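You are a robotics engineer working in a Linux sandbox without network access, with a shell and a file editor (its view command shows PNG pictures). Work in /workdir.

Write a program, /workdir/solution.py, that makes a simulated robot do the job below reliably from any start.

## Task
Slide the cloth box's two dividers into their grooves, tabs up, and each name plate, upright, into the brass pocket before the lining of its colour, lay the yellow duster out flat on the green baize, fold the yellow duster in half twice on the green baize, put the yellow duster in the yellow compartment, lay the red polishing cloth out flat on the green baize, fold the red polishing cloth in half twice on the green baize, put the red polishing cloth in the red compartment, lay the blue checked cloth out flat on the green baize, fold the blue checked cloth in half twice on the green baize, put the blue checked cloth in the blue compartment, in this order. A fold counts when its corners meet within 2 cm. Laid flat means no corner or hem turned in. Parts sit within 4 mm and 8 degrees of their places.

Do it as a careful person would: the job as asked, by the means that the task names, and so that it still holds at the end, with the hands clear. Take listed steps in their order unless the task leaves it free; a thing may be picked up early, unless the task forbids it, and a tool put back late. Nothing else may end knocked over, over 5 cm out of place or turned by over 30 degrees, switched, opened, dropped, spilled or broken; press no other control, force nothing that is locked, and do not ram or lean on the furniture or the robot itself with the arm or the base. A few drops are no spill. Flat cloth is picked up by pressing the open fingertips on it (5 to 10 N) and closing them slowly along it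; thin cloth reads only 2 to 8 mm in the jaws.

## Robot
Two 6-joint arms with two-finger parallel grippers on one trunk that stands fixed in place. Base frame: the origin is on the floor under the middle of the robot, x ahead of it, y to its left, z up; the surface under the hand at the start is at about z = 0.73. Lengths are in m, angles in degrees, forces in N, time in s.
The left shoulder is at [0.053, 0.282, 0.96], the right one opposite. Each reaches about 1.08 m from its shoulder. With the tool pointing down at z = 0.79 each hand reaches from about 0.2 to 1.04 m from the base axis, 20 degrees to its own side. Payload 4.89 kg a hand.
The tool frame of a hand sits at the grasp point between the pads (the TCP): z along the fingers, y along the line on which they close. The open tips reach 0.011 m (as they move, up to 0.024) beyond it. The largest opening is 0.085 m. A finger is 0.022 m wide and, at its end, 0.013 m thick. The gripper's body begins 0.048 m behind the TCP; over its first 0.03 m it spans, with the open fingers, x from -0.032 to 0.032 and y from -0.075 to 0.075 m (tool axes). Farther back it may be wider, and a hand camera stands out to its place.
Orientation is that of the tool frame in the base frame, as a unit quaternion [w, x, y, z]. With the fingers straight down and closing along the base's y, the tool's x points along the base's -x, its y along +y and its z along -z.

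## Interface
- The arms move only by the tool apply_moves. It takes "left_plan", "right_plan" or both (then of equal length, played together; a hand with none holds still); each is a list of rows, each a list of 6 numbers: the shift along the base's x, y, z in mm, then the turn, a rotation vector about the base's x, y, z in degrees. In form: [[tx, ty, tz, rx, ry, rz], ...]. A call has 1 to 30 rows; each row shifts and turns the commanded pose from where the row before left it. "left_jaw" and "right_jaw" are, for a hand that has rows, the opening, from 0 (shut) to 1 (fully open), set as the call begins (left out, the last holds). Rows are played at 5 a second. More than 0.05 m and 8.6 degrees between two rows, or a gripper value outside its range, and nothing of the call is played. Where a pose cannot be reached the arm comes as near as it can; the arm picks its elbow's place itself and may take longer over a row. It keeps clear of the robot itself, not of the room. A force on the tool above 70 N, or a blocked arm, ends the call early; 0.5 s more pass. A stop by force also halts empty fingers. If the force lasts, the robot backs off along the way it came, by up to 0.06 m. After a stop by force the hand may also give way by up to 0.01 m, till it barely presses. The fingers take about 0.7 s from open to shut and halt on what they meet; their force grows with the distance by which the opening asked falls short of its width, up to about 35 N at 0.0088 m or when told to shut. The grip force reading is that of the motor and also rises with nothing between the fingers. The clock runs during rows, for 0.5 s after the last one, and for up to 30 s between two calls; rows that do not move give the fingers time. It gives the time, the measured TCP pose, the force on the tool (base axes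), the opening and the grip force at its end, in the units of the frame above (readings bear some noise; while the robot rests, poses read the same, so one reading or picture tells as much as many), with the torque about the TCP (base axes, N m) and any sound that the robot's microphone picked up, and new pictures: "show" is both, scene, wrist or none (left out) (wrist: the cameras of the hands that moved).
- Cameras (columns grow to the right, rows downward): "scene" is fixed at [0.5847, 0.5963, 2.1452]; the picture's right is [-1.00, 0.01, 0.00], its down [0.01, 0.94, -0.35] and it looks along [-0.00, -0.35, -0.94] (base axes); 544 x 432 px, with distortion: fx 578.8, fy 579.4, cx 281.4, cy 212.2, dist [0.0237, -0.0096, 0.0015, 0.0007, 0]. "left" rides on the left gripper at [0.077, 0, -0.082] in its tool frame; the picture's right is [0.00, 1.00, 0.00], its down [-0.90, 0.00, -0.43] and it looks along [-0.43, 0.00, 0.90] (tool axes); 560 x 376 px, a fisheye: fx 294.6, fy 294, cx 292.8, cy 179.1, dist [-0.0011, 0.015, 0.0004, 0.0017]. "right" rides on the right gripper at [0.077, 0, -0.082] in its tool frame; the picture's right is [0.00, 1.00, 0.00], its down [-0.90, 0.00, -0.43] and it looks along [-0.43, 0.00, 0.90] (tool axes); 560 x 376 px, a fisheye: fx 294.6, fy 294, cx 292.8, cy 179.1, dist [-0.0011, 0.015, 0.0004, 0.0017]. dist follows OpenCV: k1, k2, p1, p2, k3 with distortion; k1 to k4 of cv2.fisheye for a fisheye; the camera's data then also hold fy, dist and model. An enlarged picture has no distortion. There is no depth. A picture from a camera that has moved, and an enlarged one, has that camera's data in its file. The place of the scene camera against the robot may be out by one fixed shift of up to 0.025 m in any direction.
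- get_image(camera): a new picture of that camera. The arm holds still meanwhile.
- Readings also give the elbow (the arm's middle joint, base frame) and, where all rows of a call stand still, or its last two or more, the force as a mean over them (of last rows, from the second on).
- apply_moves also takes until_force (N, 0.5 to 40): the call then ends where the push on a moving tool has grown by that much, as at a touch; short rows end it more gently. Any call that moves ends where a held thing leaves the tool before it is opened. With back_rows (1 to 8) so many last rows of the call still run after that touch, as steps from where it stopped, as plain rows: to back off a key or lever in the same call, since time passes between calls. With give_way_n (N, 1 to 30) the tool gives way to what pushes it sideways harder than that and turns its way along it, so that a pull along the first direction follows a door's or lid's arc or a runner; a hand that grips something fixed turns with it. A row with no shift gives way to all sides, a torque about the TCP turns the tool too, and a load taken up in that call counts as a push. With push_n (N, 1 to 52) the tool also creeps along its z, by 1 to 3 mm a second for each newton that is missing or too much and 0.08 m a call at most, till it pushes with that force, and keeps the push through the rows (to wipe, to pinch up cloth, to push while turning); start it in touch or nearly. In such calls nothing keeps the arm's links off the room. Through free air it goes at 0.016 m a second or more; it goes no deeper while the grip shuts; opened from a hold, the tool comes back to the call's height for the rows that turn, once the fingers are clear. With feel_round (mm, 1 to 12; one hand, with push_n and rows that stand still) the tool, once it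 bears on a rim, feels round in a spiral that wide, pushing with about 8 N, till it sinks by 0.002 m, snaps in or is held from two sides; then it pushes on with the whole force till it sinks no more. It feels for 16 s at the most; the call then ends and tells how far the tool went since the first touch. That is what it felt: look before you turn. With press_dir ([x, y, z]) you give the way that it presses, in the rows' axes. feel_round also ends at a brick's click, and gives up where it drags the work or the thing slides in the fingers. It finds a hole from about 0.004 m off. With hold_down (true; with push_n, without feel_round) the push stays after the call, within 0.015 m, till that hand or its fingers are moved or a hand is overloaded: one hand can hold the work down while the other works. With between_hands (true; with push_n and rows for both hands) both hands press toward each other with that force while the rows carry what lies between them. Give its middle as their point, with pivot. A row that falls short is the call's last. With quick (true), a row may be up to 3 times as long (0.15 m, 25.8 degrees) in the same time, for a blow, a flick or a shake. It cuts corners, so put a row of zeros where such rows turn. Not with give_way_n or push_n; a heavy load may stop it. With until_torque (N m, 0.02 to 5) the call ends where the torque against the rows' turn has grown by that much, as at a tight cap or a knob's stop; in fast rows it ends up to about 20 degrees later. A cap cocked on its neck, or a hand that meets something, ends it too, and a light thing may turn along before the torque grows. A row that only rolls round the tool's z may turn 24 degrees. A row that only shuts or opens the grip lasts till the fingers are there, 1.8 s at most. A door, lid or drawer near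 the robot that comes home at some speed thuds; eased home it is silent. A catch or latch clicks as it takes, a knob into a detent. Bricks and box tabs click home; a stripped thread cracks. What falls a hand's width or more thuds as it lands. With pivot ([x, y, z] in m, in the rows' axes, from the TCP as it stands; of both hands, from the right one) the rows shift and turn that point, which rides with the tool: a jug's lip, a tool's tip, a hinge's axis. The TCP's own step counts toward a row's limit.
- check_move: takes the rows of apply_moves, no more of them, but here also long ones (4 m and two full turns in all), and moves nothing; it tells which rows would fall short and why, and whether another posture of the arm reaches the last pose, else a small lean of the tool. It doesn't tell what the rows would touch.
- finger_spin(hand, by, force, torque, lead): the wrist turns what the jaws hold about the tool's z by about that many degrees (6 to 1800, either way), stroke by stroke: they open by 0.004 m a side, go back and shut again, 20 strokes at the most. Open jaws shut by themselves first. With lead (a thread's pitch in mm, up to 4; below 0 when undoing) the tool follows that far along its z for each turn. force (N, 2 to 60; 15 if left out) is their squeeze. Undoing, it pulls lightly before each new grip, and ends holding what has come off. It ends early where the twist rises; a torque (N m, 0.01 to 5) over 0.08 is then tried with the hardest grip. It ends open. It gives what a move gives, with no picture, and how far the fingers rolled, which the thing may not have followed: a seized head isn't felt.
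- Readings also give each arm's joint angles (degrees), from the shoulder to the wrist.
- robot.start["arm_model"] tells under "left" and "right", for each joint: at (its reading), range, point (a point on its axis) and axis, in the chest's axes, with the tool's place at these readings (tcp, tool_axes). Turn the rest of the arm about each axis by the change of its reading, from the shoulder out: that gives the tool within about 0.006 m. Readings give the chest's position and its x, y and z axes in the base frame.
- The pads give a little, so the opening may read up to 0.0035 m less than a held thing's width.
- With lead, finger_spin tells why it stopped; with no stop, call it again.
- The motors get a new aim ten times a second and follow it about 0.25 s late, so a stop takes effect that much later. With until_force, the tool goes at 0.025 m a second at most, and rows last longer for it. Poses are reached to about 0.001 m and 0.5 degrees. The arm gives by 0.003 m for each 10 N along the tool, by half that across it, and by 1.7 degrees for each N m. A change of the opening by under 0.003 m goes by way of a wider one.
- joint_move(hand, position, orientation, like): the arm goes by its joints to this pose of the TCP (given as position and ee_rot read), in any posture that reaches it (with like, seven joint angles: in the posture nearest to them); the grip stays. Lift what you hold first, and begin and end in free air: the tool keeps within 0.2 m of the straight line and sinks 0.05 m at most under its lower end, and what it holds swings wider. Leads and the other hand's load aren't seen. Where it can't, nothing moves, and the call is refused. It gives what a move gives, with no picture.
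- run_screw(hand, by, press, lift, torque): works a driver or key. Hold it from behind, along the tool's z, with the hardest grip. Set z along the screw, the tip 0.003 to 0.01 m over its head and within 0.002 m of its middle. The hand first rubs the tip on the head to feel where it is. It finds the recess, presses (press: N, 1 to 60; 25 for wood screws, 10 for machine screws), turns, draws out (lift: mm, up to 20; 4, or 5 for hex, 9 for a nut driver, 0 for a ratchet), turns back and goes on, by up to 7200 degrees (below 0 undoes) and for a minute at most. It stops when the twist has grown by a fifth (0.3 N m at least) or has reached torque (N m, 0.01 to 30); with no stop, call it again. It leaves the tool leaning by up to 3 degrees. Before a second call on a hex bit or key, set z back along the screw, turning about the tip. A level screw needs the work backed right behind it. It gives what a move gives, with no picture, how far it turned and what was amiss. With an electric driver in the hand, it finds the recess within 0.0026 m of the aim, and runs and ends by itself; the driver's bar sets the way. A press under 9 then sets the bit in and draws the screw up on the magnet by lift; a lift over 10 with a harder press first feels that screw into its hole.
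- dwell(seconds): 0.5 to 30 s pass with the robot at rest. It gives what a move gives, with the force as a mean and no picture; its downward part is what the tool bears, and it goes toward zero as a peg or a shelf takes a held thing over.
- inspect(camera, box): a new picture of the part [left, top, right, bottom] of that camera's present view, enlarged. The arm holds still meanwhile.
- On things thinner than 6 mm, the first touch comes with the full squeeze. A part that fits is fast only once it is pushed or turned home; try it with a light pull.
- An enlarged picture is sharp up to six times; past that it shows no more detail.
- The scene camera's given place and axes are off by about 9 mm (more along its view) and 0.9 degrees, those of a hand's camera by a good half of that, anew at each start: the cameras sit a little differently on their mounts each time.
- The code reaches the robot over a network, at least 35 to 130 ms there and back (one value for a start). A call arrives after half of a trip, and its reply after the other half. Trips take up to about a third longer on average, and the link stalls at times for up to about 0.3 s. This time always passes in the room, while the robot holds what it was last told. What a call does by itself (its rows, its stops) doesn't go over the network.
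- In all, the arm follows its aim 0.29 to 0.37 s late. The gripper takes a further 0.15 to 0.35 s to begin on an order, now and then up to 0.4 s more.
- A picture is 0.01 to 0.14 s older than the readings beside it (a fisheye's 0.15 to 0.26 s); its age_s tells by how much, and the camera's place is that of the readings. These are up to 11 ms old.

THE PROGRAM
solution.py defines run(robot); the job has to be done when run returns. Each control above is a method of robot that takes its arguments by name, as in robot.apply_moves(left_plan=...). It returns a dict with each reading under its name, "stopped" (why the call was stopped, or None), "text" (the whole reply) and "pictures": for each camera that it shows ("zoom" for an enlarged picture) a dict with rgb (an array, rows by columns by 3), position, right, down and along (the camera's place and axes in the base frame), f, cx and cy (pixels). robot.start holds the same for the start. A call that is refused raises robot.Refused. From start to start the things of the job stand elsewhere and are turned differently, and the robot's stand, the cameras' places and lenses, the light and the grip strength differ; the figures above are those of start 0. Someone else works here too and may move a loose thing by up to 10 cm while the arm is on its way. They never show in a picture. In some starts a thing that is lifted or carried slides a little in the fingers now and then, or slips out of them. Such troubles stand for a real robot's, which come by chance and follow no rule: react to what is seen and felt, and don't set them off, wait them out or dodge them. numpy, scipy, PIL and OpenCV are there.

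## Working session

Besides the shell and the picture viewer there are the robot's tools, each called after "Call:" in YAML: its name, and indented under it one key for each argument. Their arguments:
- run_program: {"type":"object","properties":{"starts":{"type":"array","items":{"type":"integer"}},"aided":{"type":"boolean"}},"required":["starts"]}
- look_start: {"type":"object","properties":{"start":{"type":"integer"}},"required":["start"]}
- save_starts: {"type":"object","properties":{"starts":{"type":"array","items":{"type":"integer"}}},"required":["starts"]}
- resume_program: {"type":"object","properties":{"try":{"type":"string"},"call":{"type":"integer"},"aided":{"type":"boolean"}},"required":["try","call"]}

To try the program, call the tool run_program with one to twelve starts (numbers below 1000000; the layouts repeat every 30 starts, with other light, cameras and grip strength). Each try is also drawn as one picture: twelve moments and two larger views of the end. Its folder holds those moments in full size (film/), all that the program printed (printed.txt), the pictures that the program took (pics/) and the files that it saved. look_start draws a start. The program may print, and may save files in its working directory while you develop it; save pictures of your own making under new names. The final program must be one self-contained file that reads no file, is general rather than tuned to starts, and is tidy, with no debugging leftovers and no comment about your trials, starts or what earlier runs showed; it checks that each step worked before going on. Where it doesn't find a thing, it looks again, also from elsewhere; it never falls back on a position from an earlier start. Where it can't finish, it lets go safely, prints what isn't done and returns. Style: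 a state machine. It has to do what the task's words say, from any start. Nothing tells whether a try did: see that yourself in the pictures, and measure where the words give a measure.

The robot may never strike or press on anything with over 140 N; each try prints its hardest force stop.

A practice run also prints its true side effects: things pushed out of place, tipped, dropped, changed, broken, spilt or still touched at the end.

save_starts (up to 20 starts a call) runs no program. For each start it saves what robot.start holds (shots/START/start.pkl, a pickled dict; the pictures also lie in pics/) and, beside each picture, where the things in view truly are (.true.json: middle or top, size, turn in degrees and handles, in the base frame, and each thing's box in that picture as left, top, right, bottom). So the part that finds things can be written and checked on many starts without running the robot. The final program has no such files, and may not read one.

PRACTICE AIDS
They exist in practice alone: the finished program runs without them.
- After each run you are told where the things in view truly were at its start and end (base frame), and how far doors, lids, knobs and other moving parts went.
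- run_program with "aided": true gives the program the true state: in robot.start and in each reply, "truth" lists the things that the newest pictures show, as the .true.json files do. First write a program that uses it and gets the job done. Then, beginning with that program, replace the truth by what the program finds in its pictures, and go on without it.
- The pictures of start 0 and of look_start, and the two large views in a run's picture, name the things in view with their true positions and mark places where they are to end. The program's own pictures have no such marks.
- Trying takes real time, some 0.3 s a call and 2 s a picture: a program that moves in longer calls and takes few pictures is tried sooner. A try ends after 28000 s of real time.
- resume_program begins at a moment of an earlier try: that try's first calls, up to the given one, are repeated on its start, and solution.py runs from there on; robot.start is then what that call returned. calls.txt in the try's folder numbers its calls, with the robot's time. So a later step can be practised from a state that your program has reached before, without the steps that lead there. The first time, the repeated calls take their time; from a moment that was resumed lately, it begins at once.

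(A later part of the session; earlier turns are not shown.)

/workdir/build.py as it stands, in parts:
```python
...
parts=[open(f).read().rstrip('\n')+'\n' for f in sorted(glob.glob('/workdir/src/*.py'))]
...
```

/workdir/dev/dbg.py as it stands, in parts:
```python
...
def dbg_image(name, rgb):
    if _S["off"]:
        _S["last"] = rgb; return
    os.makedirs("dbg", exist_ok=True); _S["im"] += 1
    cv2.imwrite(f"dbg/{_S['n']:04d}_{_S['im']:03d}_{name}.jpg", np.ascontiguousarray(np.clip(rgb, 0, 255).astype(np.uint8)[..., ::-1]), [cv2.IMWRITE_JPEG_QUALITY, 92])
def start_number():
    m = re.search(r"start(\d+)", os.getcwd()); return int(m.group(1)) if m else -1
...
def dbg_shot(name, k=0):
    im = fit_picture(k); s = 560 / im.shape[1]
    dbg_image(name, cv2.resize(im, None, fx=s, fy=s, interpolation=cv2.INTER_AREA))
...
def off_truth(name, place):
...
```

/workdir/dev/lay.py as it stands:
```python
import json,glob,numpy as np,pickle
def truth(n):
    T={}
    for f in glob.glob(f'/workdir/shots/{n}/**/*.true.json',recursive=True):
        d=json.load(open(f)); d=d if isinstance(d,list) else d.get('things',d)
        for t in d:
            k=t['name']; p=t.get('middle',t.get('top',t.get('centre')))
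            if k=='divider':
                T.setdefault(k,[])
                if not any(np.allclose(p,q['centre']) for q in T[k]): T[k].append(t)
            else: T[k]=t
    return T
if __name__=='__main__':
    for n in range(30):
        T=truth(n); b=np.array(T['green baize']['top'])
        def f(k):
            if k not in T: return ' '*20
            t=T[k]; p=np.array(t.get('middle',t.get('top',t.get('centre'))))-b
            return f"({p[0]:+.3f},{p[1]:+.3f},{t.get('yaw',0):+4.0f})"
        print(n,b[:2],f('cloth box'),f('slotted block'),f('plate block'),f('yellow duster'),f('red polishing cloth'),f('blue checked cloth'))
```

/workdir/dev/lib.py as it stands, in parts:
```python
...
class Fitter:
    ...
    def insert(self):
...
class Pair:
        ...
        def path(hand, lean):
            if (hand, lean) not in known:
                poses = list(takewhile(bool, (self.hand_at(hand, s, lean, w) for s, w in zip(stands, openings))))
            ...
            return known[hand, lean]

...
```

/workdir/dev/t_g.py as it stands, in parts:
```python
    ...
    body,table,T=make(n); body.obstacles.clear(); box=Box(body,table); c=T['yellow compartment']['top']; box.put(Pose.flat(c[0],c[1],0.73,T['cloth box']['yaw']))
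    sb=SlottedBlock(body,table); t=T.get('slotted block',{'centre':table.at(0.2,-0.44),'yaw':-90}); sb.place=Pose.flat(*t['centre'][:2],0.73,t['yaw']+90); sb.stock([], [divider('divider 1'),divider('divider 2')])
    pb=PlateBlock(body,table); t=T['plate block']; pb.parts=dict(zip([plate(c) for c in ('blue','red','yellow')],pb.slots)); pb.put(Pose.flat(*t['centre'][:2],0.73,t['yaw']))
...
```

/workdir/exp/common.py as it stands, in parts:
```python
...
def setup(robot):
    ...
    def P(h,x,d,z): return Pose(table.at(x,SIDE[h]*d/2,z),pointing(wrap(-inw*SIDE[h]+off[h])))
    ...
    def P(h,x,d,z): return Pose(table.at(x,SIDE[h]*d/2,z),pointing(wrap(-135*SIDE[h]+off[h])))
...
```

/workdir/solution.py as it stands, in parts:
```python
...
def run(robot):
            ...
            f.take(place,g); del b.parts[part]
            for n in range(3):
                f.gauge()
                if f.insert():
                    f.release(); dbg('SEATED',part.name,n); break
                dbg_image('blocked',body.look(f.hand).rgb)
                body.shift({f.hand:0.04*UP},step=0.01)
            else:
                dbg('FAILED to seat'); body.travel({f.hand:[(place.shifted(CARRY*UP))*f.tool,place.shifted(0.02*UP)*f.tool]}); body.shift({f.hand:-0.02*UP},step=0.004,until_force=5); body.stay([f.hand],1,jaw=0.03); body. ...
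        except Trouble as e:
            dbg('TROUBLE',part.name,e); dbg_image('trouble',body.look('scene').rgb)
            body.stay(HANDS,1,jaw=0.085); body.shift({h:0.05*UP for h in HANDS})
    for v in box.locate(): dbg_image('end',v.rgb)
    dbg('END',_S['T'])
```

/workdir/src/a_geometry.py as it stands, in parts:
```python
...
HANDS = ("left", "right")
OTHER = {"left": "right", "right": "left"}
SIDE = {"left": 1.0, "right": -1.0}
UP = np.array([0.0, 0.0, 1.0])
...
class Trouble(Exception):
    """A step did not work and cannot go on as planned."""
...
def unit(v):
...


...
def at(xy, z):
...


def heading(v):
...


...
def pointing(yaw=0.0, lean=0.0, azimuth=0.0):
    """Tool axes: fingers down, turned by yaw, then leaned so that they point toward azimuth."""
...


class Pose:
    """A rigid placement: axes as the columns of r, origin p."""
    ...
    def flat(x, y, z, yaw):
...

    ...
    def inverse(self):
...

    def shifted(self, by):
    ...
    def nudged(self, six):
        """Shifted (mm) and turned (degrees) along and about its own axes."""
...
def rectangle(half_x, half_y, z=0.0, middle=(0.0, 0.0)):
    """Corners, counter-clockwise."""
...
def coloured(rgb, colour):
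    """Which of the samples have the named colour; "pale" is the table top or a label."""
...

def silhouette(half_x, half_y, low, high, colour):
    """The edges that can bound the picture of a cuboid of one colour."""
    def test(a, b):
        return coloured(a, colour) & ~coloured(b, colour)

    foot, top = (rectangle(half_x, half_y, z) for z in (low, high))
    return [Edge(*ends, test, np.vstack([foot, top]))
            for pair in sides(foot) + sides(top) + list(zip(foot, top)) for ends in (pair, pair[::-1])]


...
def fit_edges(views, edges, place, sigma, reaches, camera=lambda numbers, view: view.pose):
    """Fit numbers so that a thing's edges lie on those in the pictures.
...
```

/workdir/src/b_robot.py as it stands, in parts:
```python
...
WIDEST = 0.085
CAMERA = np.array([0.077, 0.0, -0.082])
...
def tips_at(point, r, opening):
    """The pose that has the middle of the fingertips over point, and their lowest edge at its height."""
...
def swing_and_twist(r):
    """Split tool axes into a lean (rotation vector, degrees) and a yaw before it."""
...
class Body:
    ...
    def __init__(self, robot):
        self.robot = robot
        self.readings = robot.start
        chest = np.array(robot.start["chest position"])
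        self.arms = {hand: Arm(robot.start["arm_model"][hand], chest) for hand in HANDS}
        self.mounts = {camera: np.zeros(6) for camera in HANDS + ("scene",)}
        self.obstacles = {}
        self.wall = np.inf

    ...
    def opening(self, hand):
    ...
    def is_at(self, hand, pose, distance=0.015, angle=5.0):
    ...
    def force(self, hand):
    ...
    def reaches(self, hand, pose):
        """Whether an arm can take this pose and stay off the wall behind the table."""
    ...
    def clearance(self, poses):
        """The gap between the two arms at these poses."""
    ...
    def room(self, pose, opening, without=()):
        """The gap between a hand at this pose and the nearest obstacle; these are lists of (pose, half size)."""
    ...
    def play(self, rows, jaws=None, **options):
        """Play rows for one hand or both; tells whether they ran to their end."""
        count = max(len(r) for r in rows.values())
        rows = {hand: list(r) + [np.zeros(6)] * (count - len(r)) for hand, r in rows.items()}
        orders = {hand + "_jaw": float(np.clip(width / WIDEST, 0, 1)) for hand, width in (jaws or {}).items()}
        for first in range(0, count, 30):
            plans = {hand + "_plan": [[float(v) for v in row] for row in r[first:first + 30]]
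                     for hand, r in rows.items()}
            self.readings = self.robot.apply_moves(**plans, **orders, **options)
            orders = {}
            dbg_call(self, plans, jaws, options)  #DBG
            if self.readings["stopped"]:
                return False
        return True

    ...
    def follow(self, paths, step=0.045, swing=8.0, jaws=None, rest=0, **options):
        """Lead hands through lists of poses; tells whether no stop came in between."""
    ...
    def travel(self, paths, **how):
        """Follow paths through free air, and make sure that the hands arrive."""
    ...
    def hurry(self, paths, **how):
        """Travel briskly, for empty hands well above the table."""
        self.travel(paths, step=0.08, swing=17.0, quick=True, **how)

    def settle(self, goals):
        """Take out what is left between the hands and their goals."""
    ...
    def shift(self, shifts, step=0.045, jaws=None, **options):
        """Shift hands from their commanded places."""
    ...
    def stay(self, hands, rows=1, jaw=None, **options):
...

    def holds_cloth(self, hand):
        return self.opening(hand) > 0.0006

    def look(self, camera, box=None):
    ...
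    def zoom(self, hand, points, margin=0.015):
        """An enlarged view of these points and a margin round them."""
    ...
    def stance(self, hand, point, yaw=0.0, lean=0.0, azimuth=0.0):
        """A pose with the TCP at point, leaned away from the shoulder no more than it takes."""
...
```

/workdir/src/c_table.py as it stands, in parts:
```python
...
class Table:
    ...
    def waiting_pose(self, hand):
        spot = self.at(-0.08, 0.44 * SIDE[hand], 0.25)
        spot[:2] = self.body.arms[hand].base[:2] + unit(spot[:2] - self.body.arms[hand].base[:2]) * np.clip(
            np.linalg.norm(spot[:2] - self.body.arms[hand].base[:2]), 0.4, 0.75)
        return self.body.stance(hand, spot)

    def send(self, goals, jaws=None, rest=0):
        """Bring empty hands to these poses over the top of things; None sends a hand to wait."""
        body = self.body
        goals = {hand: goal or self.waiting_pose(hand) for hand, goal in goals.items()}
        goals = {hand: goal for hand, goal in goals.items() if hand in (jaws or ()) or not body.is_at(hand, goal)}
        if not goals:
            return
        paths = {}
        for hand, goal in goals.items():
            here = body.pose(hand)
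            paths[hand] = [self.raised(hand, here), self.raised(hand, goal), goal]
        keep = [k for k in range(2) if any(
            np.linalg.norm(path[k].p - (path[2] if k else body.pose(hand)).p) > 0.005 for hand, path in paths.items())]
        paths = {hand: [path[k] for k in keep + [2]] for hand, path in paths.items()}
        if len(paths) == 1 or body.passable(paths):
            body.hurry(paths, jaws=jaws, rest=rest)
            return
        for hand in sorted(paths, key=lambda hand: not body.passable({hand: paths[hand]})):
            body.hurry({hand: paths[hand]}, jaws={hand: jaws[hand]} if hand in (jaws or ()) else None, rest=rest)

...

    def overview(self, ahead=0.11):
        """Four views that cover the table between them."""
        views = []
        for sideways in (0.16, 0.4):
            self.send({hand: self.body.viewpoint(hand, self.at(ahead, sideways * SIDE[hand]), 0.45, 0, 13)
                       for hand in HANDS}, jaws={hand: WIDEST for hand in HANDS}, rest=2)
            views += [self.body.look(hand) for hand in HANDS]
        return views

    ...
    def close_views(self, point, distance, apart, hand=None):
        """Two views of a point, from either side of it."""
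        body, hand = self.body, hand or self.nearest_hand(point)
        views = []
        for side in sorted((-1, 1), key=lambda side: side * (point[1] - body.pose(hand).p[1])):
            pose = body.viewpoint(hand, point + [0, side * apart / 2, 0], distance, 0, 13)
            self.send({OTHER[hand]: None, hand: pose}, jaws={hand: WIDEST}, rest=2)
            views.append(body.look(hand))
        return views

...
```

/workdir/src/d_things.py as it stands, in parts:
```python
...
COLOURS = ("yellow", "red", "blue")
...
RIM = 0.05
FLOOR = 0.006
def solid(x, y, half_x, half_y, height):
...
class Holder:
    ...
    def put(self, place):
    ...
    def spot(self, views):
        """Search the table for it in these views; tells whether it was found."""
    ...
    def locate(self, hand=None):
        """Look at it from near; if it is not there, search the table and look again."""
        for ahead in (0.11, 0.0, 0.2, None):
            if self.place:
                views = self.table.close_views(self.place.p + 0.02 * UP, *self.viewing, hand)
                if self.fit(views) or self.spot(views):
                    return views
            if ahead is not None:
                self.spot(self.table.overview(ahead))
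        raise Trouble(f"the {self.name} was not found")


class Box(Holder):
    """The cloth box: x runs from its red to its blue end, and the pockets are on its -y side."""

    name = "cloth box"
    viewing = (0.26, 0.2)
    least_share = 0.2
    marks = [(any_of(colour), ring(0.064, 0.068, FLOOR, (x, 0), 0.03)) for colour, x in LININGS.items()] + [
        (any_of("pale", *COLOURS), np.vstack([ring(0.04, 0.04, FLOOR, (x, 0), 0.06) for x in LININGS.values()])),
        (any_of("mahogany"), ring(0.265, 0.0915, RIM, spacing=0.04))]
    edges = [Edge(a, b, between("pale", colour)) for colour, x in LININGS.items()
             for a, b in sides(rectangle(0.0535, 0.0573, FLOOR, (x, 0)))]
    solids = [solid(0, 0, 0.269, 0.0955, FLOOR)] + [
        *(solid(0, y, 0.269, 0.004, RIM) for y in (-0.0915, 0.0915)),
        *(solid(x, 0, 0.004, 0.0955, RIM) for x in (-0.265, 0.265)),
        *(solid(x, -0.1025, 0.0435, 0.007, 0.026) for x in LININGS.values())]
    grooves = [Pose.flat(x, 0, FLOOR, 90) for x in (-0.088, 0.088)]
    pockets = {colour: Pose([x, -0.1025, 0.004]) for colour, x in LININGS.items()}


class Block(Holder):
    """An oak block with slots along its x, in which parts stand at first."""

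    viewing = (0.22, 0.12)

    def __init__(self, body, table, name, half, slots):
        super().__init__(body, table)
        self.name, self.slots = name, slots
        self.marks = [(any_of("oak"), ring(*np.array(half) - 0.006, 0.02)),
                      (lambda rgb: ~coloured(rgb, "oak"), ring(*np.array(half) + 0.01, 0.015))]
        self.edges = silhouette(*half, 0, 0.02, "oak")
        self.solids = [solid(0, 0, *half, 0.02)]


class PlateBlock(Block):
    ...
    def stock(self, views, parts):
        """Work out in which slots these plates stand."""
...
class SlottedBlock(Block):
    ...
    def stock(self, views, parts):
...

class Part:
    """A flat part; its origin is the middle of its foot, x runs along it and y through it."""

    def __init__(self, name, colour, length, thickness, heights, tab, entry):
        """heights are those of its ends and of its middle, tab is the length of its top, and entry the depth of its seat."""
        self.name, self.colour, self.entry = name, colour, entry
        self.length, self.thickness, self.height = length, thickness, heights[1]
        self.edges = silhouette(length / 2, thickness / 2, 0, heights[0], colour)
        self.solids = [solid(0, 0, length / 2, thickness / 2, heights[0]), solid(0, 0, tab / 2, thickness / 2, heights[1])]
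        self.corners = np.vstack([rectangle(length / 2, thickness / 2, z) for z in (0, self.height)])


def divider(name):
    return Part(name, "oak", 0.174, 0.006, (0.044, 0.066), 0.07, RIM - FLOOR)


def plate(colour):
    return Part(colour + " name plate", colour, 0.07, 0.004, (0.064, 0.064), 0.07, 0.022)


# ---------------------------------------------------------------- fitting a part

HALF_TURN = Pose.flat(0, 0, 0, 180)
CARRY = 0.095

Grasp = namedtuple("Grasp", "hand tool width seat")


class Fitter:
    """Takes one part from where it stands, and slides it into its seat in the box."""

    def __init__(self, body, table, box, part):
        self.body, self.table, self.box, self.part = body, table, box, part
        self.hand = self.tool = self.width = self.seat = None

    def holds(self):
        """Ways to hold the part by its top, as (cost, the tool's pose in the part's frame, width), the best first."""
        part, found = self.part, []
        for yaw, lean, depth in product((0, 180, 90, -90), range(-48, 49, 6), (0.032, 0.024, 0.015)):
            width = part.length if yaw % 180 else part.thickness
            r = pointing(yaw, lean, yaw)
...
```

```bash
cd /workdir && ls runs/023_start9/dbg runs/023_start26/dbg; cat sh.sh; cat mo.py; python3 - <<'E'
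import sys; sys.path.insert(0,'dev')
from lay import truth
for k,v in truth(0).items(): print(k,v)
E
```

```text
runs/023_start26/dbg:
0045_001_trouble.jpg
0082_002_trouble.jpg
0103_003_trouble.jpg
0115_004_block.jpg
0124_005_gauge.jpg
0127_006_hover.jpg
0130_007_mouth.jpg
0133_008_blocked.jpg
0138_009_gauge.jpg
0141_010_hover.jpg
0144_011_mouth.jpg
0147_012_blocked.jpg
0152_013_gauge.jpg
0155_014_trouble.jpg
0161_015_block.jpg
0170_016_gauge.jpg
0173_017_hover.jpg
0177_018_mouth.jpg
0180_019_blocked.jpg
0185_020_gauge.jpg
0188_021_hover.jpg
0192_022_mouth.jpg
0195_023_blocked.jpg
0200_024_gauge.jpg
0203_025_hover.jpg
0206_026_mouth.jpg
0209_027_blocked.jpg
0218_028_end.jpg
0218_029_end.jpg

runs/023_start9/dbg:
0045_001_trouble.jpg
0082_002_trouble.jpg
0100_003_block.jpg
0109_004_gauge.jpg
0112_005_hover.jpg
0116_006_mouth.jpg
0124_007_block.jpg
0133_008_gauge.jpg
0136_009_trouble.jpg
0142_010_block.jpg
0151_011_gauge.jpg
0154_012_hover.jpg
0158_013_mouth.jpg
0161_014_blocked.jpg
0166_015_gauge.jpg
0169_016_hover.jpg
0173_017_mouth.jpg
0181_018_end.jpg
0181_019_end.jpg
#!/bin/bash
# sh.sh cols scale globs...  -> v/a.png
c=$1; s=$2; shift; shift
python3 /workdir/mo.py /workdir/v/a.png $c $s "$@"
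#!/usr/bin/env python3
"""mo.py out cols scale files..."""
import sys,cv2,numpy as np,os
def montage(ims,cols,out=None,labels=None):
    h=max(i.shape[0] for i in ims); w=max(i.shape[1] for i in ims)
    rows=(len(ims)+cols-1)//cols
    M=np.zeros((rows*h,cols*w,3),np.uint8)
    for k,i in enumerate(ims):
        i=i.copy()
        if labels: cv2.putText(i,labels[k],(3,14),0,0.45,(0,0,0),3); cv2.putText(i,labels[k],(3,14),0,0.45,(255,255,255),1)
        M[k//cols*h:k//cols*h+i.shape[0],k%cols*w:k%cols*w+i.shape[1]]=i
    if out: cv2.imwrite(out,M)
    return M
if __name__=='__main__':
    out,cols,sc=sys.argv[1],int(sys.argv[2]),float(sys.argv[3])
    fs=sys.argv[4:]
    ims=[cv2.resize(cv2.imread(f),None,fx=sc,fy=sc,interpolation=cv2.INTER_AREA if sc<1 else cv2.INTER_CUBIC) for f in fs]
    montage(ims,cols,out,[os.path.basename(f)[:-4] for f in fs])
cloth box {'name': 'cloth box', 'centre': [0.885, -0.061, 0.755], 'size': [0.538, 0.205, 0.05], 'yaw': -91.0, 'tilt': 0, 'foot_top_z': [0.73, 0.78], 'box': [-3, 224, 267, 353]}
divider [{'name': 'divider', 'centre': [0.816, -0.378, 0.768], 'size': [0.006, 0.174, 0.066], 'yaw': -88.0, 'tilt': 0, 'foot_top_z': [0.735, 0.801], 'box': [175, 55, 238, 70]}, {'name': 'divider', 'centre': [0.818, -0.422, 0.768], 'size': [0.006, 0.174, 0.066], 'yaw': -88.0, 'tilt': 0, 'foot_top_z': [0.735, 0.801], 'box': [175, 42, 238, 57]}]
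red name plate {'name': 'red name plate', 'centre': [0.58, -0.386, 0.766], 'size': [0.07, 0.004, 0.064], 'yaw': -109.0, 'tilt': 0, 'foot_top_z': [0.734, 0.798], 'box': [-51, 132, -33, 154]}
yellow name plate {'name': 'yellow name plate', 'centre': [0.625, -0.402, 0.766], 'size': [0.07, 0.004, 0.064], 'yaw': -109.0, 'tilt': 0, 'foot_top_z': [0.734, 0.798], 'box': [-51, 155, -30, 179]}
blue name plate {'name': 'blue name plate', 'centre': [0.535, -0.37, 0.766], 'size': [0.07, 0.004, 0.064], 'yaw': -109.0, 'tilt': 0, 'foot_top_z': [0.734, 0.798], 'box': [-49, 112, -36, 127]}
yellow duster {'name': 'yellow duster', 'centre': [0.57, 0.346, 0.747], 'corners': [[0.481, 0.345, 0.739], [0.613, 0.244, 0.731], [0.634, 0.4, 0.742], [0.531, 0.436, 0.731]], 'top_z': 0.784, 'box': [281, 19, 449, 162]}
green baize {'name': 'green baize', 'top': [0.618, 0.04, 0.73], 'size': [0.35, 0.305], 'yaw': -90.0}
yellow compartment {'name': 'yellow compartment', 'top': [0.892, -0.061, 0.736], 'size': [0.17, 0.175], 'yaw': -91.0}
red polishing cloth {'name': 'red polishing cloth', 'centre': [0.835, 0.399, 0.746], 'corners': [[0.736, 0.488, 0.74], [0.785, 0.297, 0.731], [0.934, 0.335, 0.733], [0.858, 0.473, 0.737]], 'top_z': 0.777, 'box': [319, 207, 451, 324]}
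red compartment {'name': 'red compartment', 'top': [0.897, 0.115, 0.736], 'size': [0.17, 0.175], 'yaw': -91.0}
blue checked cloth {'name': 'blue checked cloth', 'centre': [0.592, -0.246, 0.744], 'corners': [[0.489, -0.289, 0.731], [0.686, -0.292, 0.734], [0.711, -0.264, 0.733], [0.461, -0.217, 0.737]], 'top_z': 0.776, 'box': [-35, 45, 32, 199]}
blue compartment {'name': 'blue compartment', 'top': [0.888, -0.237, 0.736], 'size': [0.17, 0.175], 'yaw': -91.0}
plate block {'name': 'plate block', 'centre': [0.58, -0.386, 0.74], 'size': [0.09, 0.14, 0.02], 'yaw': -109.0, 'tilt': 0, 'foot_top_z': [0.73, 0.75], 'box': [-51, 90, -12, 178]}
slotted block {'name': 'slotted block', 'centre': [0.817, -0.4, 0.74], 'size': [0.08, 0.2, 0.02], 'yaw': -88.0, 'tilt': 0, 'foot_top_z': [0.73, 0.75], 'box': [-31, 197, 17, 276]}
```

```bash
cd /workdir && ./sh.sh 3 0.9 runs/023_start26/dbg/0124_005_gauge.jpg runs/023_start26/dbg/0127_006_hover.jpg runs/023_start26/dbg/0130_007_mouth.jpg runs/023_start26/dbg/0133_008_blocked.jpg runs/023_start26/dbg/0152_013_gauge.jpg runs/023_start26/dbg/0218_028_end.jpg runs/023_start9/dbg/0181_018_end.jpg runs/023_start9/dbg/0181_019_end.jpg runs/023_start9/dbg/0124_007_block.jpg
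```

```text
(no output)
```

View /workdir/v/a.png

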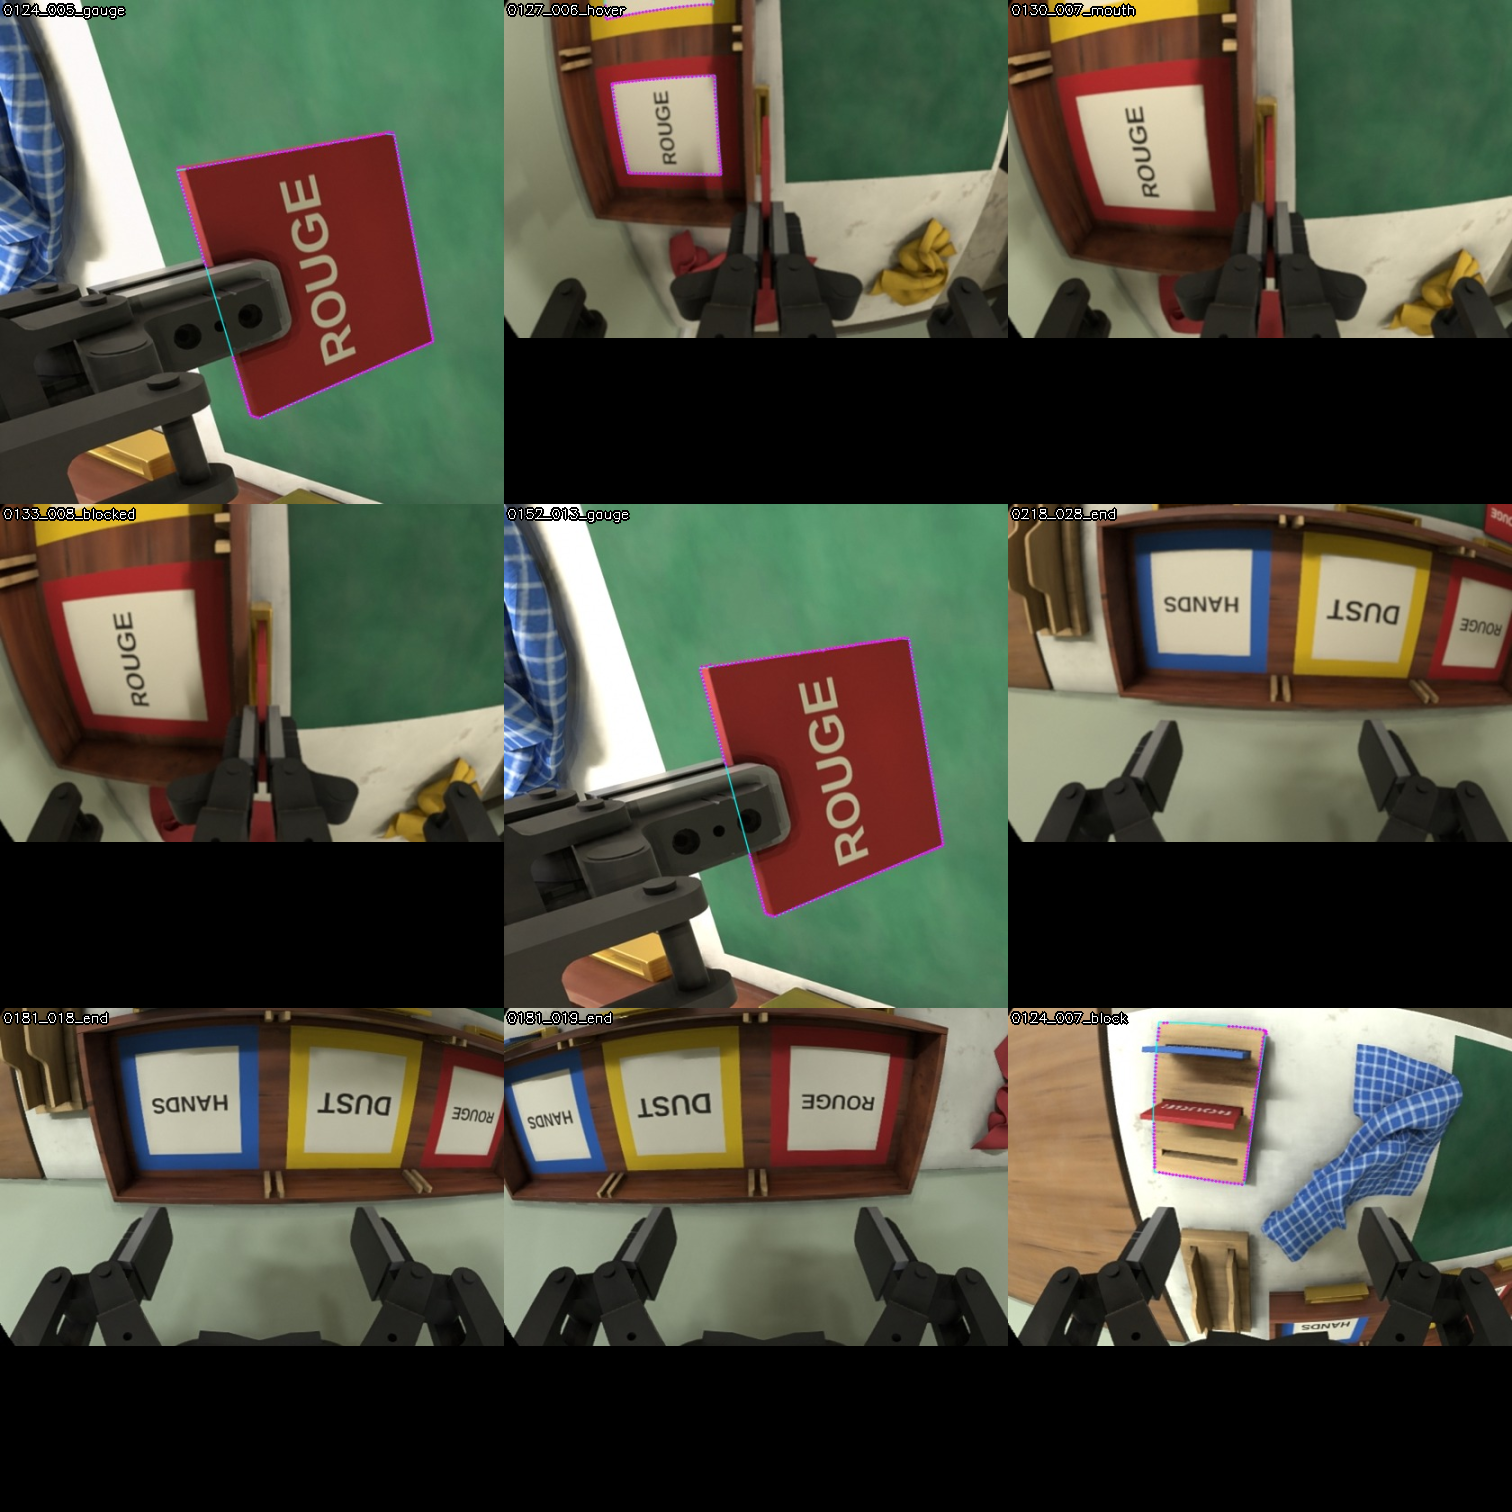

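```bash
cd /workdir && ./sh.sh 3 1 shots/26/pics/*scene.png shots/3/pics/*scene.png shots/7/pics/*scene.png shots/11/pics/*scene.png shots/19/pics/*scene.png shots/28/pics/*scene.png
```

```text
(no output)
```

View /workdir/v/a.png

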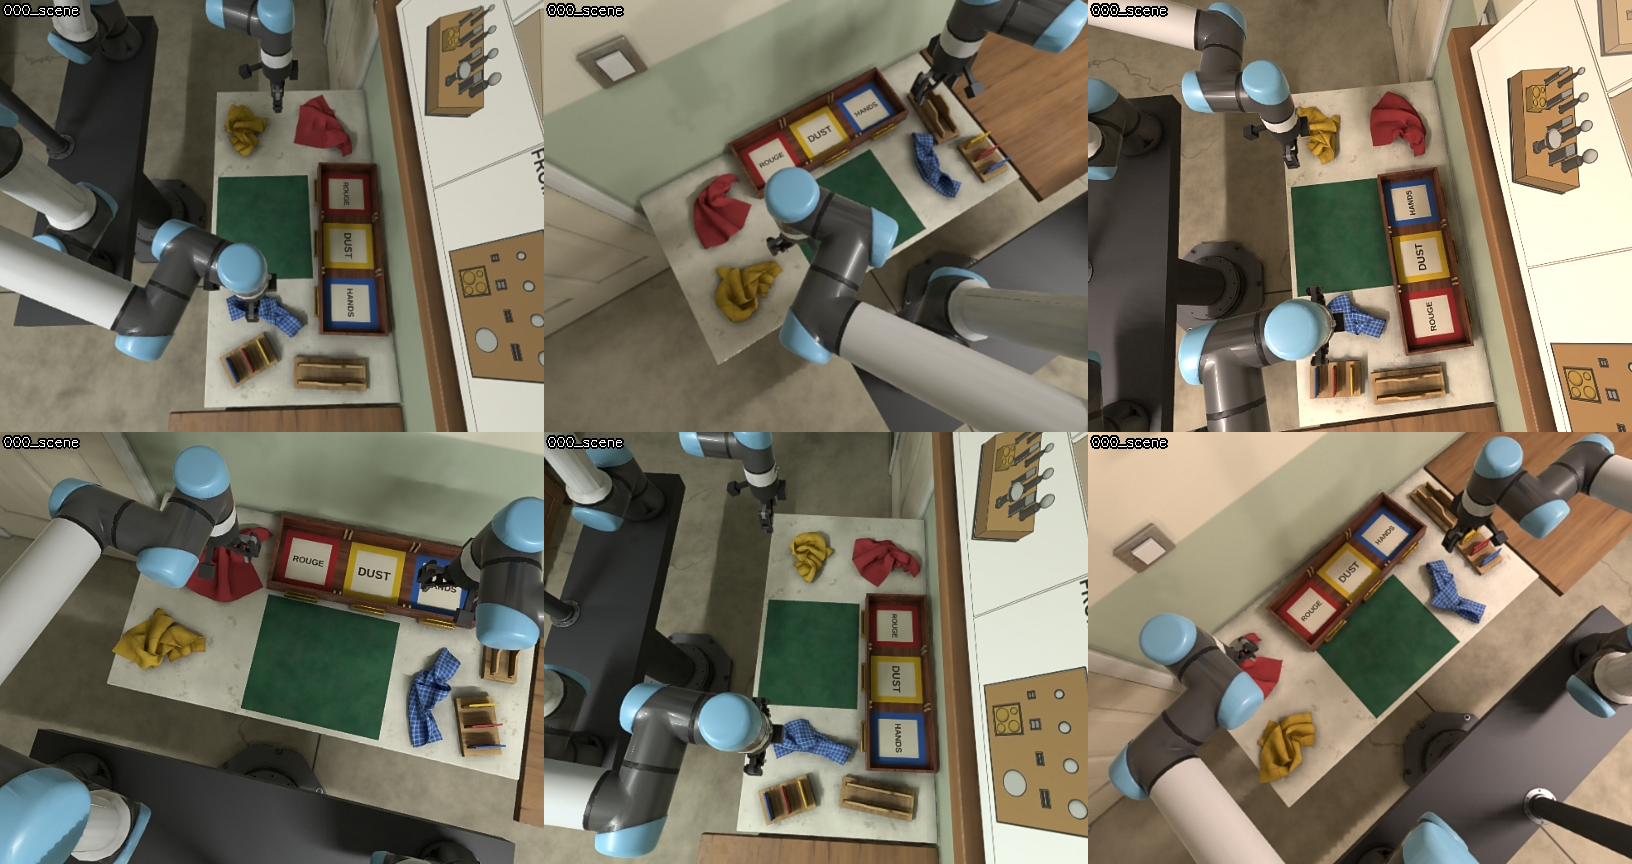

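```bash
cd /workdir && cp -r src /tmp/src_023 && python3 - <<'E'
import re
def sub(f,a,b):
    s=open(f).read(); assert s.count(a)==1,(f,a,s.count(a)); open(f,'w').write(s.replace(a,b))
B='src/b_robot.py'; T='src/c_table.py'; D='src/d_things.py'
sub(B,"        self.obstacles = {}\n","        self.jaws = {hand: WIDEST for hand in HANDS}\n        self.obstacles = {}\n")
sub(B,"        for first in range(0, count, 30):\n","        self.jaws.update(jaws or {})\n        for first in range(0, count, 30):\n")
sub(B,'''        """Travel briskly, for empty hands well above the table."""
        self.travel(paths, step=0.08, swing=17.0, quick=True, **how)
''','''        """Travel well above the table, briskly if the hands are empty."""
        pace = {} if any(self.loaded(hand) for hand in paths) else {"step": 0.08, "swing": 17.0, "quick": True}
        self.travel(paths, **pace, **how)
''')
sub(B,'''    def holds_cloth(self, hand):
        return self.opening(hand) > 0.0006
''','''    def loaded(self, hand):
        """Whether the fingers are shut on something."""
        return self.jaws[hand] == 0 and self.opening(hand) > 0.0006
''')
for f in ('src/f_pair.py','src/g_cloth.py'):
    s=open(f).read().replace('holds_cloth','loaded'); open(f,'w').write(s)
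sub(T,'''        spot = self.at(-0.08, 0.44 * SIDE[hand], 0.25)
        spot[:2] = self.body.arms[hand].base[:2] + unit(spot[:2] - self.body.arms[hand].base[:2]) * np.clip(
            np.linalg.norm(spot[:2] - self.body.arms[hand].base[:2]), 0.4, 0.75)
        return self.body.stance(hand, spot)
''','''        base, spot = self.body.arms[hand].base, self.at(-0.08, 0.44 * SIDE[hand], 0.25)
        spot[1] = SIDE[hand] * max(SIDE[hand] * spot[1], abs(base[1]) + 0.08)
        way = spot[:2] - base[:2]
        return self.body.stance(hand, at(base[:2] + unit(way) * np.clip(hypot(*way), 0.4, 0.75), spot[2]))
''')
sub(T,'''        """Bring empty hands to these poses over the top of things; None sends a hand to wait."""
        body = self.body
''','''        """Bring hands to these poses over the top of things; None sends a hand to wait. What is held stays held."""
        body = self.body
        jaws = {hand: width for hand, width in (jaws or {}).items() if not body.loaded(hand)}
''')
sub(T,"if hand in (jaws or ()) or not body.is_at(hand, goal)}","if hand in jaws or not body.is_at(hand, goal)}")
sub(T,"jaws={hand: jaws[hand]} if hand in (jaws or ()) else None","jaws={hand: jaws[hand]} if hand in jaws else None")
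sub(T,"def overview(self, ahead=0.11):","def overview(self, ahead=0.0):")
sub(T,"self.at(ahead, sideways * SIDE[hand]), 0.45, 0, 13)","self.at(ahead, sideways * SIDE[hand]), 0.48, 0, 14)")
sub(T,"point + [0, side * apart / 2, 0], distance, 0, 13)","point + [0, side * apart / 2, 0], distance, 0, 16)")
sub(D,"for ahead in (0.11, 0.0, 0.2, None):","for ahead in (0.0, 0.15, -0.06, None):")
sub(D,"viewing = (0.26, 0.2)","viewing = (0.29, 0.2)")
sub(D,"viewing = (0.22, 0.12)","viewing = (0.28, 0.14)")
sub(D,"Pose([x, -0.1025, 0.004])","Pose([x, -0.1025, 0.007])")
s=open(D).read()
i=s.index("class Part:"); s=s[:i]+'''class Part:
    """A flat part; its origin is the middle of its foot, x runs along it and y through it."""

    def __init__(self, name, colour, length, thickness, heights, tab, entry, drop):
        """heights are those of its ends and of its middle, and tab is the length of its top.

        entry is the depth of its seat, and drop how much of that it may slide down by itself.
        """
        self.name, self.colour, self.entry, self.drop = name, colour, entry, drop
        self.length, self.thickness, self.height = length, thickness, heights[1]
        self.edges = silhouette(length / 2, thickness / 2, 0, heights[0], before_baize)
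        self.solids = [solid(0, 0, length / 2, thickness / 2, heights[0]), solid(0, 0, tab / 2, thickness / 2, heights[1])]
        self.corners = np.vstack([rectangle(length / 2, thickness / 2, z) for z in (0, self.height)])


def before_baize(a, b):
    return ~coloured(a, "green") & coloured(b, "green")


def divider(name):
    return Part(name, "oak", 0.174, 0.006, (0.044, 0.066), 0.07, RIM - FLOOR, 0.0)


def plate(colour):
    return Part(colour + " name plate", colour, 0.07, 0.004, (0.064, 0.064), 0.07, 0.019, 0.01)


# ---------------------------------------------------------------- fitting a part

HALF_TURN = Pose.flat(0, 0, 0, 180)
CARRY = 0.095

Grasp = namedtuple("Grasp", "hand tool width seat")


class Fitter:
    """Takes one part from where it stands, and slides it into its seat in the box."""

    def __init__(self, body, table, box, part):
        self.body, self.table, self.box, self.part = body, table, box, part
        self.hand = self.tool = self.width = self.seat = None

    def holds(self):
        """Ways to hold the part by its top, as (cost, the tool's pose in the part's frame, width), the best first."""
        part, found = self.part, []
        for yaw, lean, depth in product((0, 180, 90, -90), range(-48, 49, 6), (0.032, 0.028, 0.018)):
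            width = part.length if yaw % 180 else part.thickness
            r = pointing(yaw, lean, yaw)
            if width < WIDEST - 0.01:
                tips = at(r[:2, 2] * depth * 0.4, part.height - depth)
                found.append((abs(lean) + 40 * bool(yaw % 180) - 500 * depth, tips_at(tips, r, width), width))
        return sorted(found, key=lambda entry: entry[0])

    def gape(self, width):
        return min(width + 0.018, WIDEST)

    def has_room(self, pose, width):
        return min(self.body.room(pose, opening, [self.part.name]) for opening in (width, self.gape(width))) > 0.0025

    def fits_at(self, hand, place, tool, width):
        """Whether a hand can hold the part at a place and over it, and open there."""
        pose = place * tool
        return all(self.body.reaches(hand, pose.shifted(lift * UP)) for lift in (0, CARRY)) and self.has_room(pose, width)

    def choose(self, place, seats):
        """The least awkward grasp that serves both where the part stands and in one of these seats."""
        options = []
        for hand, seat in product(HANDS, [seat * flip for seat in seats for flip in (Pose([0, 0, 0]), HALF_TURN)]):
            arm, places = self.body.arms[hand], ((self.box.place * seat).shifted(self.part.drop * UP), place)
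            for cost, tool, width in self.holds():
                if len(options) and cost > min(options)[0]:
                    break
                if all(self.fits_at(hand, where, tool, width) for where in places) and self.showing(hand, tool):
                    for pose in (where * tool for where in places):
                        cost += abs(arm.yaw(pose) - arm.heading(pose)) / 15 + 2 * hypot(*pose.p - arm.base)
                    options.append((cost, len(options), Grasp(hand, tool, width, seat)))
        if not options:
            raise Trouble(f"no hand can take the {self.part.name} to its place")
        dbg("grasp", min(options)[0], min(options)[2].hand, min(options)[2].width, swing_and_twist((place * min(options)[2].tool).r), min(options)[2].tool.p)  #DBG
        return min(options)[2]

    def showing(self, hand, tool):
        """Poses of both hands in which one holds the part low over the baize, and the other looks at it."""
        other, side = OTHER[hand], SIDE[OTHER[hand]]
        for aside, yaw in product((0.05, -0.02, -0.09), (0, 25, -25)):
            place = Pose.flat(*self.table.at(-0.02, aside * side, 0.045), yaw - swing_and_twist(tool.r)[1])
            r = pointing(0, 25, -90 * side)
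            eye = place([0, 0, 0.03]) + [-0.06, 0.23 * side, 0.18]
            poses = {hand: place * tool, other: Pose(eye - r @ CAMERA, r)}
            if all(self.body.reaches(*entry) for entry in poses.items()) and self.body.clearance(poses) > 0.015:
                return poses
        return None

    def still_held(self):
        if abs(self.body.opening(self.hand) - self.width + 0.001) > 0.003:
            raise Trouble(f"the {self.part.name} is not in the hand")

    def take(self, holder, grasp):
        body, place = self.body, holder.place * holder.parts[self.part]
        self.hand, self.tool, self.width, self.seat = grasp
        hand, pose = self.hand, place * self.tool
        self.table.send({OTHER[hand]: None, hand: pose.shifted(CARRY * UP)}, jaws={hand: self.gape(self.width)}, rest=2)
        holder.fit([body.look(hand)])
        dbg_shot("over")  #DBG
        pose = holder.place * holder.parts[self.part] * self.tool
        body.travel({hand: [pose.shifted(0.045 * UP)]}, step=0.03, rest=1)
        if not body.follow({hand: [pose]}, step=0.005, until_force=5):
            raise Trouble(f"the hand met something on its way down to the {self.part.name}")
        body.stay([hand], 1, jaw=0)
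        self.still_held()
        body.shift({hand: 0.025 * UP}, step=0.008)
        body.travel({hand: [pose.shifted(CARRY * UP)]}, step=0.03)

    def gauge(self):
        """Show the part to the other hand's camera, to learn how it sits in the fingers."""
        body, hand, other = self.body, self.hand, OTHER[self.hand]
        poses = self.showing(hand, self.tool)
        body.travel({hand: [poses[hand].shifted((CARRY - 0.045) * UP), poses[hand]]}, step=0.04)
        self.table.send({other: poses[other]}, jaws={other: WIDEST}, rest=2)
        self.still_held()
        held, inside = body.pose(hand), self.tool.inverse()
        view = body.zoom(other, (held * inside)(self.part.corners), 0.025)
        eye = view.pose
        fit = fit_edges([view], self.part.edges, lambda n: held.nudged([n[0], 0, n[1], 0, n[2], 0]) * inside,
                        [5, 5, 5, 2], (0.016, 0.005, 0.0015), lambda n, _: eye.nudged([0, 0, n[3], 0, 0, 0]))
        dbg("gauge", fit.numbers, fit.found[fit.expected > 0], fit.expected[fit.expected > 0], off_truth(self.part.name, fit.place))  #DBG
        dbg_shot("gauge")  #DBG
        if fit.found.sum() < 0.4 * fit.expected.sum():
            raise Trouble(f"the {self.part.name} was not made out in the hand")
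        self.tool = fit.place.inverse() * held

    def over_seat(self, lift):
        return (self.box.place * self.seat).shifted(lift * UP).nudged(_S.get("six", np.zeros(6))) * self.tool  #DBG
        return (self.box.place * self.seat).shifted(lift * UP) * self.tool

    def entered(self):
        return self.body.pose(self.hand).p[2] < self.over_seat(self.part.entry - 0.006).p[2]

    def approach(self):
        """Carry the part over its seat, and make sure that the box is still there."""
        body, hand = self.body, self.hand
        self.table.send({OTHER[hand]: None})
        body.travel({hand: [body.pose(hand).shifted((CARRY - 0.045) * UP), self.over_seat(CARRY)]}, step=0.04, rest=2)
        if not self.box.fit([body.look(hand)]):
            self.box.locate(hand)
            self.table.send({hand: self.over_seat(CARRY)})
        dbg_shot("hover")  #DBG
        self.still_held()

    def insert(self):
        """Lower the part into its seat, feeling round for the way in if it catches; tells whether it went in."""
        body, hand, part = self.body, self.hand, self.part
        mouth = part.entry + 0.005
        body.travel({hand: [self.over_seat(mouth + 0.015), self.over_seat(mouth)]}, step=0.02, rest=2)
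        body.settle({hand: self.over_seat(mouth)})
        lowest = next((lift for lift in np.arange(-0.003, part.drop, 0.001) if self.has_room(self.over_seat(lift), self.width)), part.drop)
        spy("mouth", hand)  #DBG
        body.shift({hand: (lowest - mouth) * UP}, step=0.004, until_force=5)
        dbg("lowered", part.name, lowest, body.pose(hand).p - self.over_seat(0).p)  #DBG
        if not self.entered():
            body.stay([hand], 2, push_n=8, feel_round=4, press_dir=[0, 0, -1])
            dbg("felt", part.name, body.pose(hand).p - self.over_seat(0).p, body.readings["text"][-300:])  #DBG
        self.still_held()
        return self.entered()

    def press_home(self):
        """Let go of the part, and press on its top; tells whether that is as low as it should be."""
        body, hand = self.body, self.hand
        body.stay([hand], 1, jaw=self.gape(self.width))
        top = tips_at((self.box.place * self.seat)([0, 0, self.part.height]), self.over_seat(0).r, 0)
        edge = top.r[:, 0] * np.sign(top.r[2, 0]) * 0.011 * (abs(top.r[2, 0]) > 0.2)
        top = top.shifted(at(edge, 0))
        body.shift({hand: 0.05 * UP}, step=0.025)
        body.travel({hand: [top.shifted(0.03 * UP)]}, jaws={hand: 0}, rest=2)
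        body.travel({hand: [top.shifted(0.014 * UP)]}, step=0.02)
        felt = not body.shift({hand: -0.02 * UP}, step=0.004, until_force=6)
        height = body.pose(hand).p[2] - top.p[2]
        dbg("pressed", self.part.name, felt, height, body.force(hand))  #DBG
        body.shift({hand: 0.04 * UP})
        return felt and abs(height) < 0.003
'''
s=s.replace('self.edges = silhouette(*half, 0, 0.02, "oak")','self.edges = silhouette(*half, 0, 0.02, lambda a, b: coloured(a, "oak") & ~coloured(b, "oak"))')
open(D,'w').write(s)
sub('src/a_geometry.py','''def silhouette(half_x, half_y, low, high, colour):
    """The edges that can bound the picture of a cuboid of one colour."""
    def test(a, b):
        return coloured(a, colour) & ~coloured(b, colour)

''','''def silhouette(half_x, half_y, low, high, test):
    """The edges that can bound the picture of a cuboid; test takes the colours inside and outside of it."""
''')
E
cat > exp/e18.py <<'E'
def run(robot):
    body,table=setup(robot); S=start_number()
    box,sb,pb=Box(body,table),SlottedBlock(body,table),PlateBlock(body,table)
    views=table.overview()
    for th in (box,sb,pb): th.spot(views)
    box.locate()
    D=[divider('divider 1'),divider('divider 2')]; P=[plate(c) for c in COLOURS]
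    def watcher(name,h):
        if name=='mouth':
            v=body.look(h); dbg_image(name,v.rgb)
    _S['spy']=watcher
    OFF=[(2,0),(-2,0),(0,3.5),(0,-3.5),(0,0)] if S in (0,3,9) else [(0,0)]*5
    for k,part in enumerate(D+P):
        b,left=(sb,D[k:]) if k<2 else (pb,P[k-2:])
        try:
            b.stock(b.locate(),left); dbg_shot('block')
            f=Fitter(body,table,box,part); place=b.place*b.parts[part]
            g=f.choose(place,[box.grooves[k]] if k<2 else [box.pockets[part.colour]])
            f.take(b,g); del b.parts[part]
            for n in range(2):
                _S['six']=np.array([*(OFF[k] if n==0 else (0,0)),0,0,0,0.])
                f.gauge(); f.approach()
                if f.insert():
                    _S['six']=np.zeros(6)
                    ok=f.press_home(); dbg('SEATED',part.name,n,ok); box.parts[part]=f.seat; box.put(box.place); break
                dbg_image('blocked',body.look(f.hand).rgb)
                body.shift({f.hand:0.04*UP},step=0.01)
            else:
                dbg('FAILED to seat'); body.travel({f.hand:[(place.shifted(CARRY*UP))*f.tool,place.shifted(0.02*UP)*f.tool]}); body.shift({f.hand:-0.02*UP},step=0.004,until_force=5); body.stay([f.hand],1,jaw=0.03); body.shift({f.hand:0.06*UP})
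        except (Trouble,KeyError) as e:
            dbg('TROUBLE',part.name,e); dbg_image('trouble',body.look('scene').rgb)
            body.stay(HANDS,1,jaw=0.085); body.shift({h:0.05*UP for h in HANDS})
    for v in box.locate(): dbg_image('end',v.rgb)
    dbg('END',_S['T'])
E
python3 build.py exp/e18.py; cat dev/t_g.py; python3 dev/t_g.py 2>&1 | tail -32
```

```text
import sys,pickle,time; sys.path[:0]=['/workdir/dev','/workdir']
from fake import *; from dbg import _S
for n in range(30):
    body,table,T=make(n); body.obstacles.clear(); box=Box(body,table); c=T['yellow compartment']['top']; box.put(Pose.flat(c[0],c[1],0.73,T['cloth box']['yaw']))
    sb=SlottedBlock(body,table); t=T.get('slotted block',{'centre':table.at(0.2,-0.44),'yaw':-90}); sb.place=Pose.flat(*t['centre'][:2],0.73,t['yaw']+90); sb.stock([], [divider('divider 1'),divider('divider 2')])
    pb=PlateBlock(body,table); t=T['plate block']; pb.parts=dict(zip([plate(c) for c in ('blue','red','yellow')],pb.slots)); pb.put(Pose.flat(*t['centre'][:2],0.73,t['yaw']))
    out=[]; t0=time.time()
    for b in (sb,pb):
        for k,(part,slot) in enumerate(list(b.parts.items())):
            f=Fitter(body,table,box,part)
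            try:
                g=f.choose(b.place*slot,[box.grooves[k]] if b is sb else [box.pockets[part.colour]])
                out.append(f"{g.hand[0]}{'E' if g.width>0.01 else 'F'}{np.linalg.norm(swing_and_twist(g.tool.r)[0]):3.0f} d{(part.height-g.tool([0,0,tip_reach(g.width)])[2])*1000:.0f}")
                box.parts[part]=g.seat; del b.parts[part]; box.put(box.place)
            except Trouble as e: out.append('XXXX')
    print(n,out,round(time.time()-t0,1))
0 ['rF 18 d29', 'rF  0 d32', 'rF  0 d28', 'rF  6 d27', 'rF  0 d28'] 2.3
1 ['rF  0 d32', 'rF  0 d32', 'rF  0 d28', 'rF  0 d28', 'rF  0 d28'] 2.0
2 ['rF  0 d32', 'rF  0 d32', 'rF  0 d28', 'rF  0 d28', 'rF  0 d28'] 2.0
3 ['lF  0 d32', 'lF  0 d32', 'rF  0 d28', 'lF  0 d28', 'lF  0 d28'] 0.8
4 ['rF  6 d31', 'rF  0 d32', 'lF  0 d28', 'lF  0 d28', 'lF  0 d28'] 1.0
5 ['rF  0 d32', 'rF  0 d32', 'lF  0 d28', 'lF  0 d28', 'lF  0 d28'] 1.4
6 ['rF  0 d32', 'rF  0 d32', 'rF  0 d28', 'rF  0 d28', 'rF  0 d28'] 2.2
7 ['rF  0 d32', 'rF 18 d29', 'lE 24 d24', 'rE 24 d24', 'rE 30 d27'] 1.3
8 ['rF  0 d32', 'rF  0 d32', 'lF  0 d28', 'lF  0 d28', 'lF  0 d28'] 1.7
9 ['rF  6 d31', 'rF  0 d32', 'rF  0 d28', 'rF  0 d28', 'rF  0 d28'] 2.1
10 ['rF  6 d31', 'rF  0 d32', 'lF  0 d28', 'lF  0 d28', 'lF  0 d28'] 1.5
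11 ['rF  0 d32', 'rF  0 d32', 'rF  0 d28', 'rF  0 d28', 'rF  0 d28'] 1.7
12 ['rF  0 d32', 'rF  0 d32', 'rF  0 d28', 'rF  0 d28', 'rF  0 d28'] 2.2
13 ['rF 12 d30', 'rF  0 d32', 'rF  0 d28', 'rF  0 d28', 'rF  0 d28'] 1.7
14 ['rF  0 d32', 'rF  0 d32', 'rF  0 d28', 'rF  0 d28', 'rF  0 d28'] 1.7
15 ['rF  0 d32', 'rF  0 d32', 'rF  0 d28', 'rF  0 d28', 'rF  0 d28'] 1.9
16 ['rF  0 d32', 'rF  6 d31', 'lE 18 d25', 'rE 18 d25', 'rE 18 d25'] 1.3
17 ['rF  0 d32', 'rF  0 d32', 'rF  0 d28', 'rF  0 d28', 'rF  0 d28'] 1.7
18 ['rF 12 d30', 'rF  0 d32', 'rF  0 d28', 'rF  0 d28', 'rF  0 d28'] 2.3
19 ['rF 18 d29', 'rF  6 d31', 'rF  0 d28', 'rF  6 d27', 'rF  0 d28'] 2.5
20 ['rF 12 d30', 'rF  0 d32', 'rF  0 d28', 'rF  0 d28', 'rF  0 d28'] 1.9
21 ['rF 18 d29', 'rF  0 d32', 'rF  0 d28', 'lF 12 d26', 'rF  0 d28'] 1.3
22 ['rF  0 d32', 'rF  0 d32', 'rF  0 d28', 'rF  0 d28', 'rF  0 d28'] 1.4
23 ['rF  0 d32', 'rF  0 d32', 'rF  0 d28', 'rF  0 d28', 'rF  0 d28'] 1.7
24 ['rF  0 d32', 'rF  0 d32', 'rF  0 d28', 'rF  0 d28', 'rF  0 d28'] 1.3
25 ['rF  0 d32', 'rF  0 d32', 'lF  0 d28', 'rF  0 d28', 'rF  0 d28'] 1.4
26 ['rF  0 d32', 'rF  0 d32', 'rF  0 d28', 'rF  0 d28', 'rF  0 d28'] 1.2
27 ['rF 12 d30', 'rF  0 d32', 'rF  0 d28', 'rF  0 d28', 'rF  0 d28'] 1.5
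28 ['rF  0 d32', 'rF  0 d32', 'rF  0 d28', 'rF  0 d28', 'rF  0 d28'] 2.0
29 ['rF  0 d32', 'rF  0 d32', 'rF  0 d28', 'rF  0 d28', 'rF  0 d28'] 2.4
```

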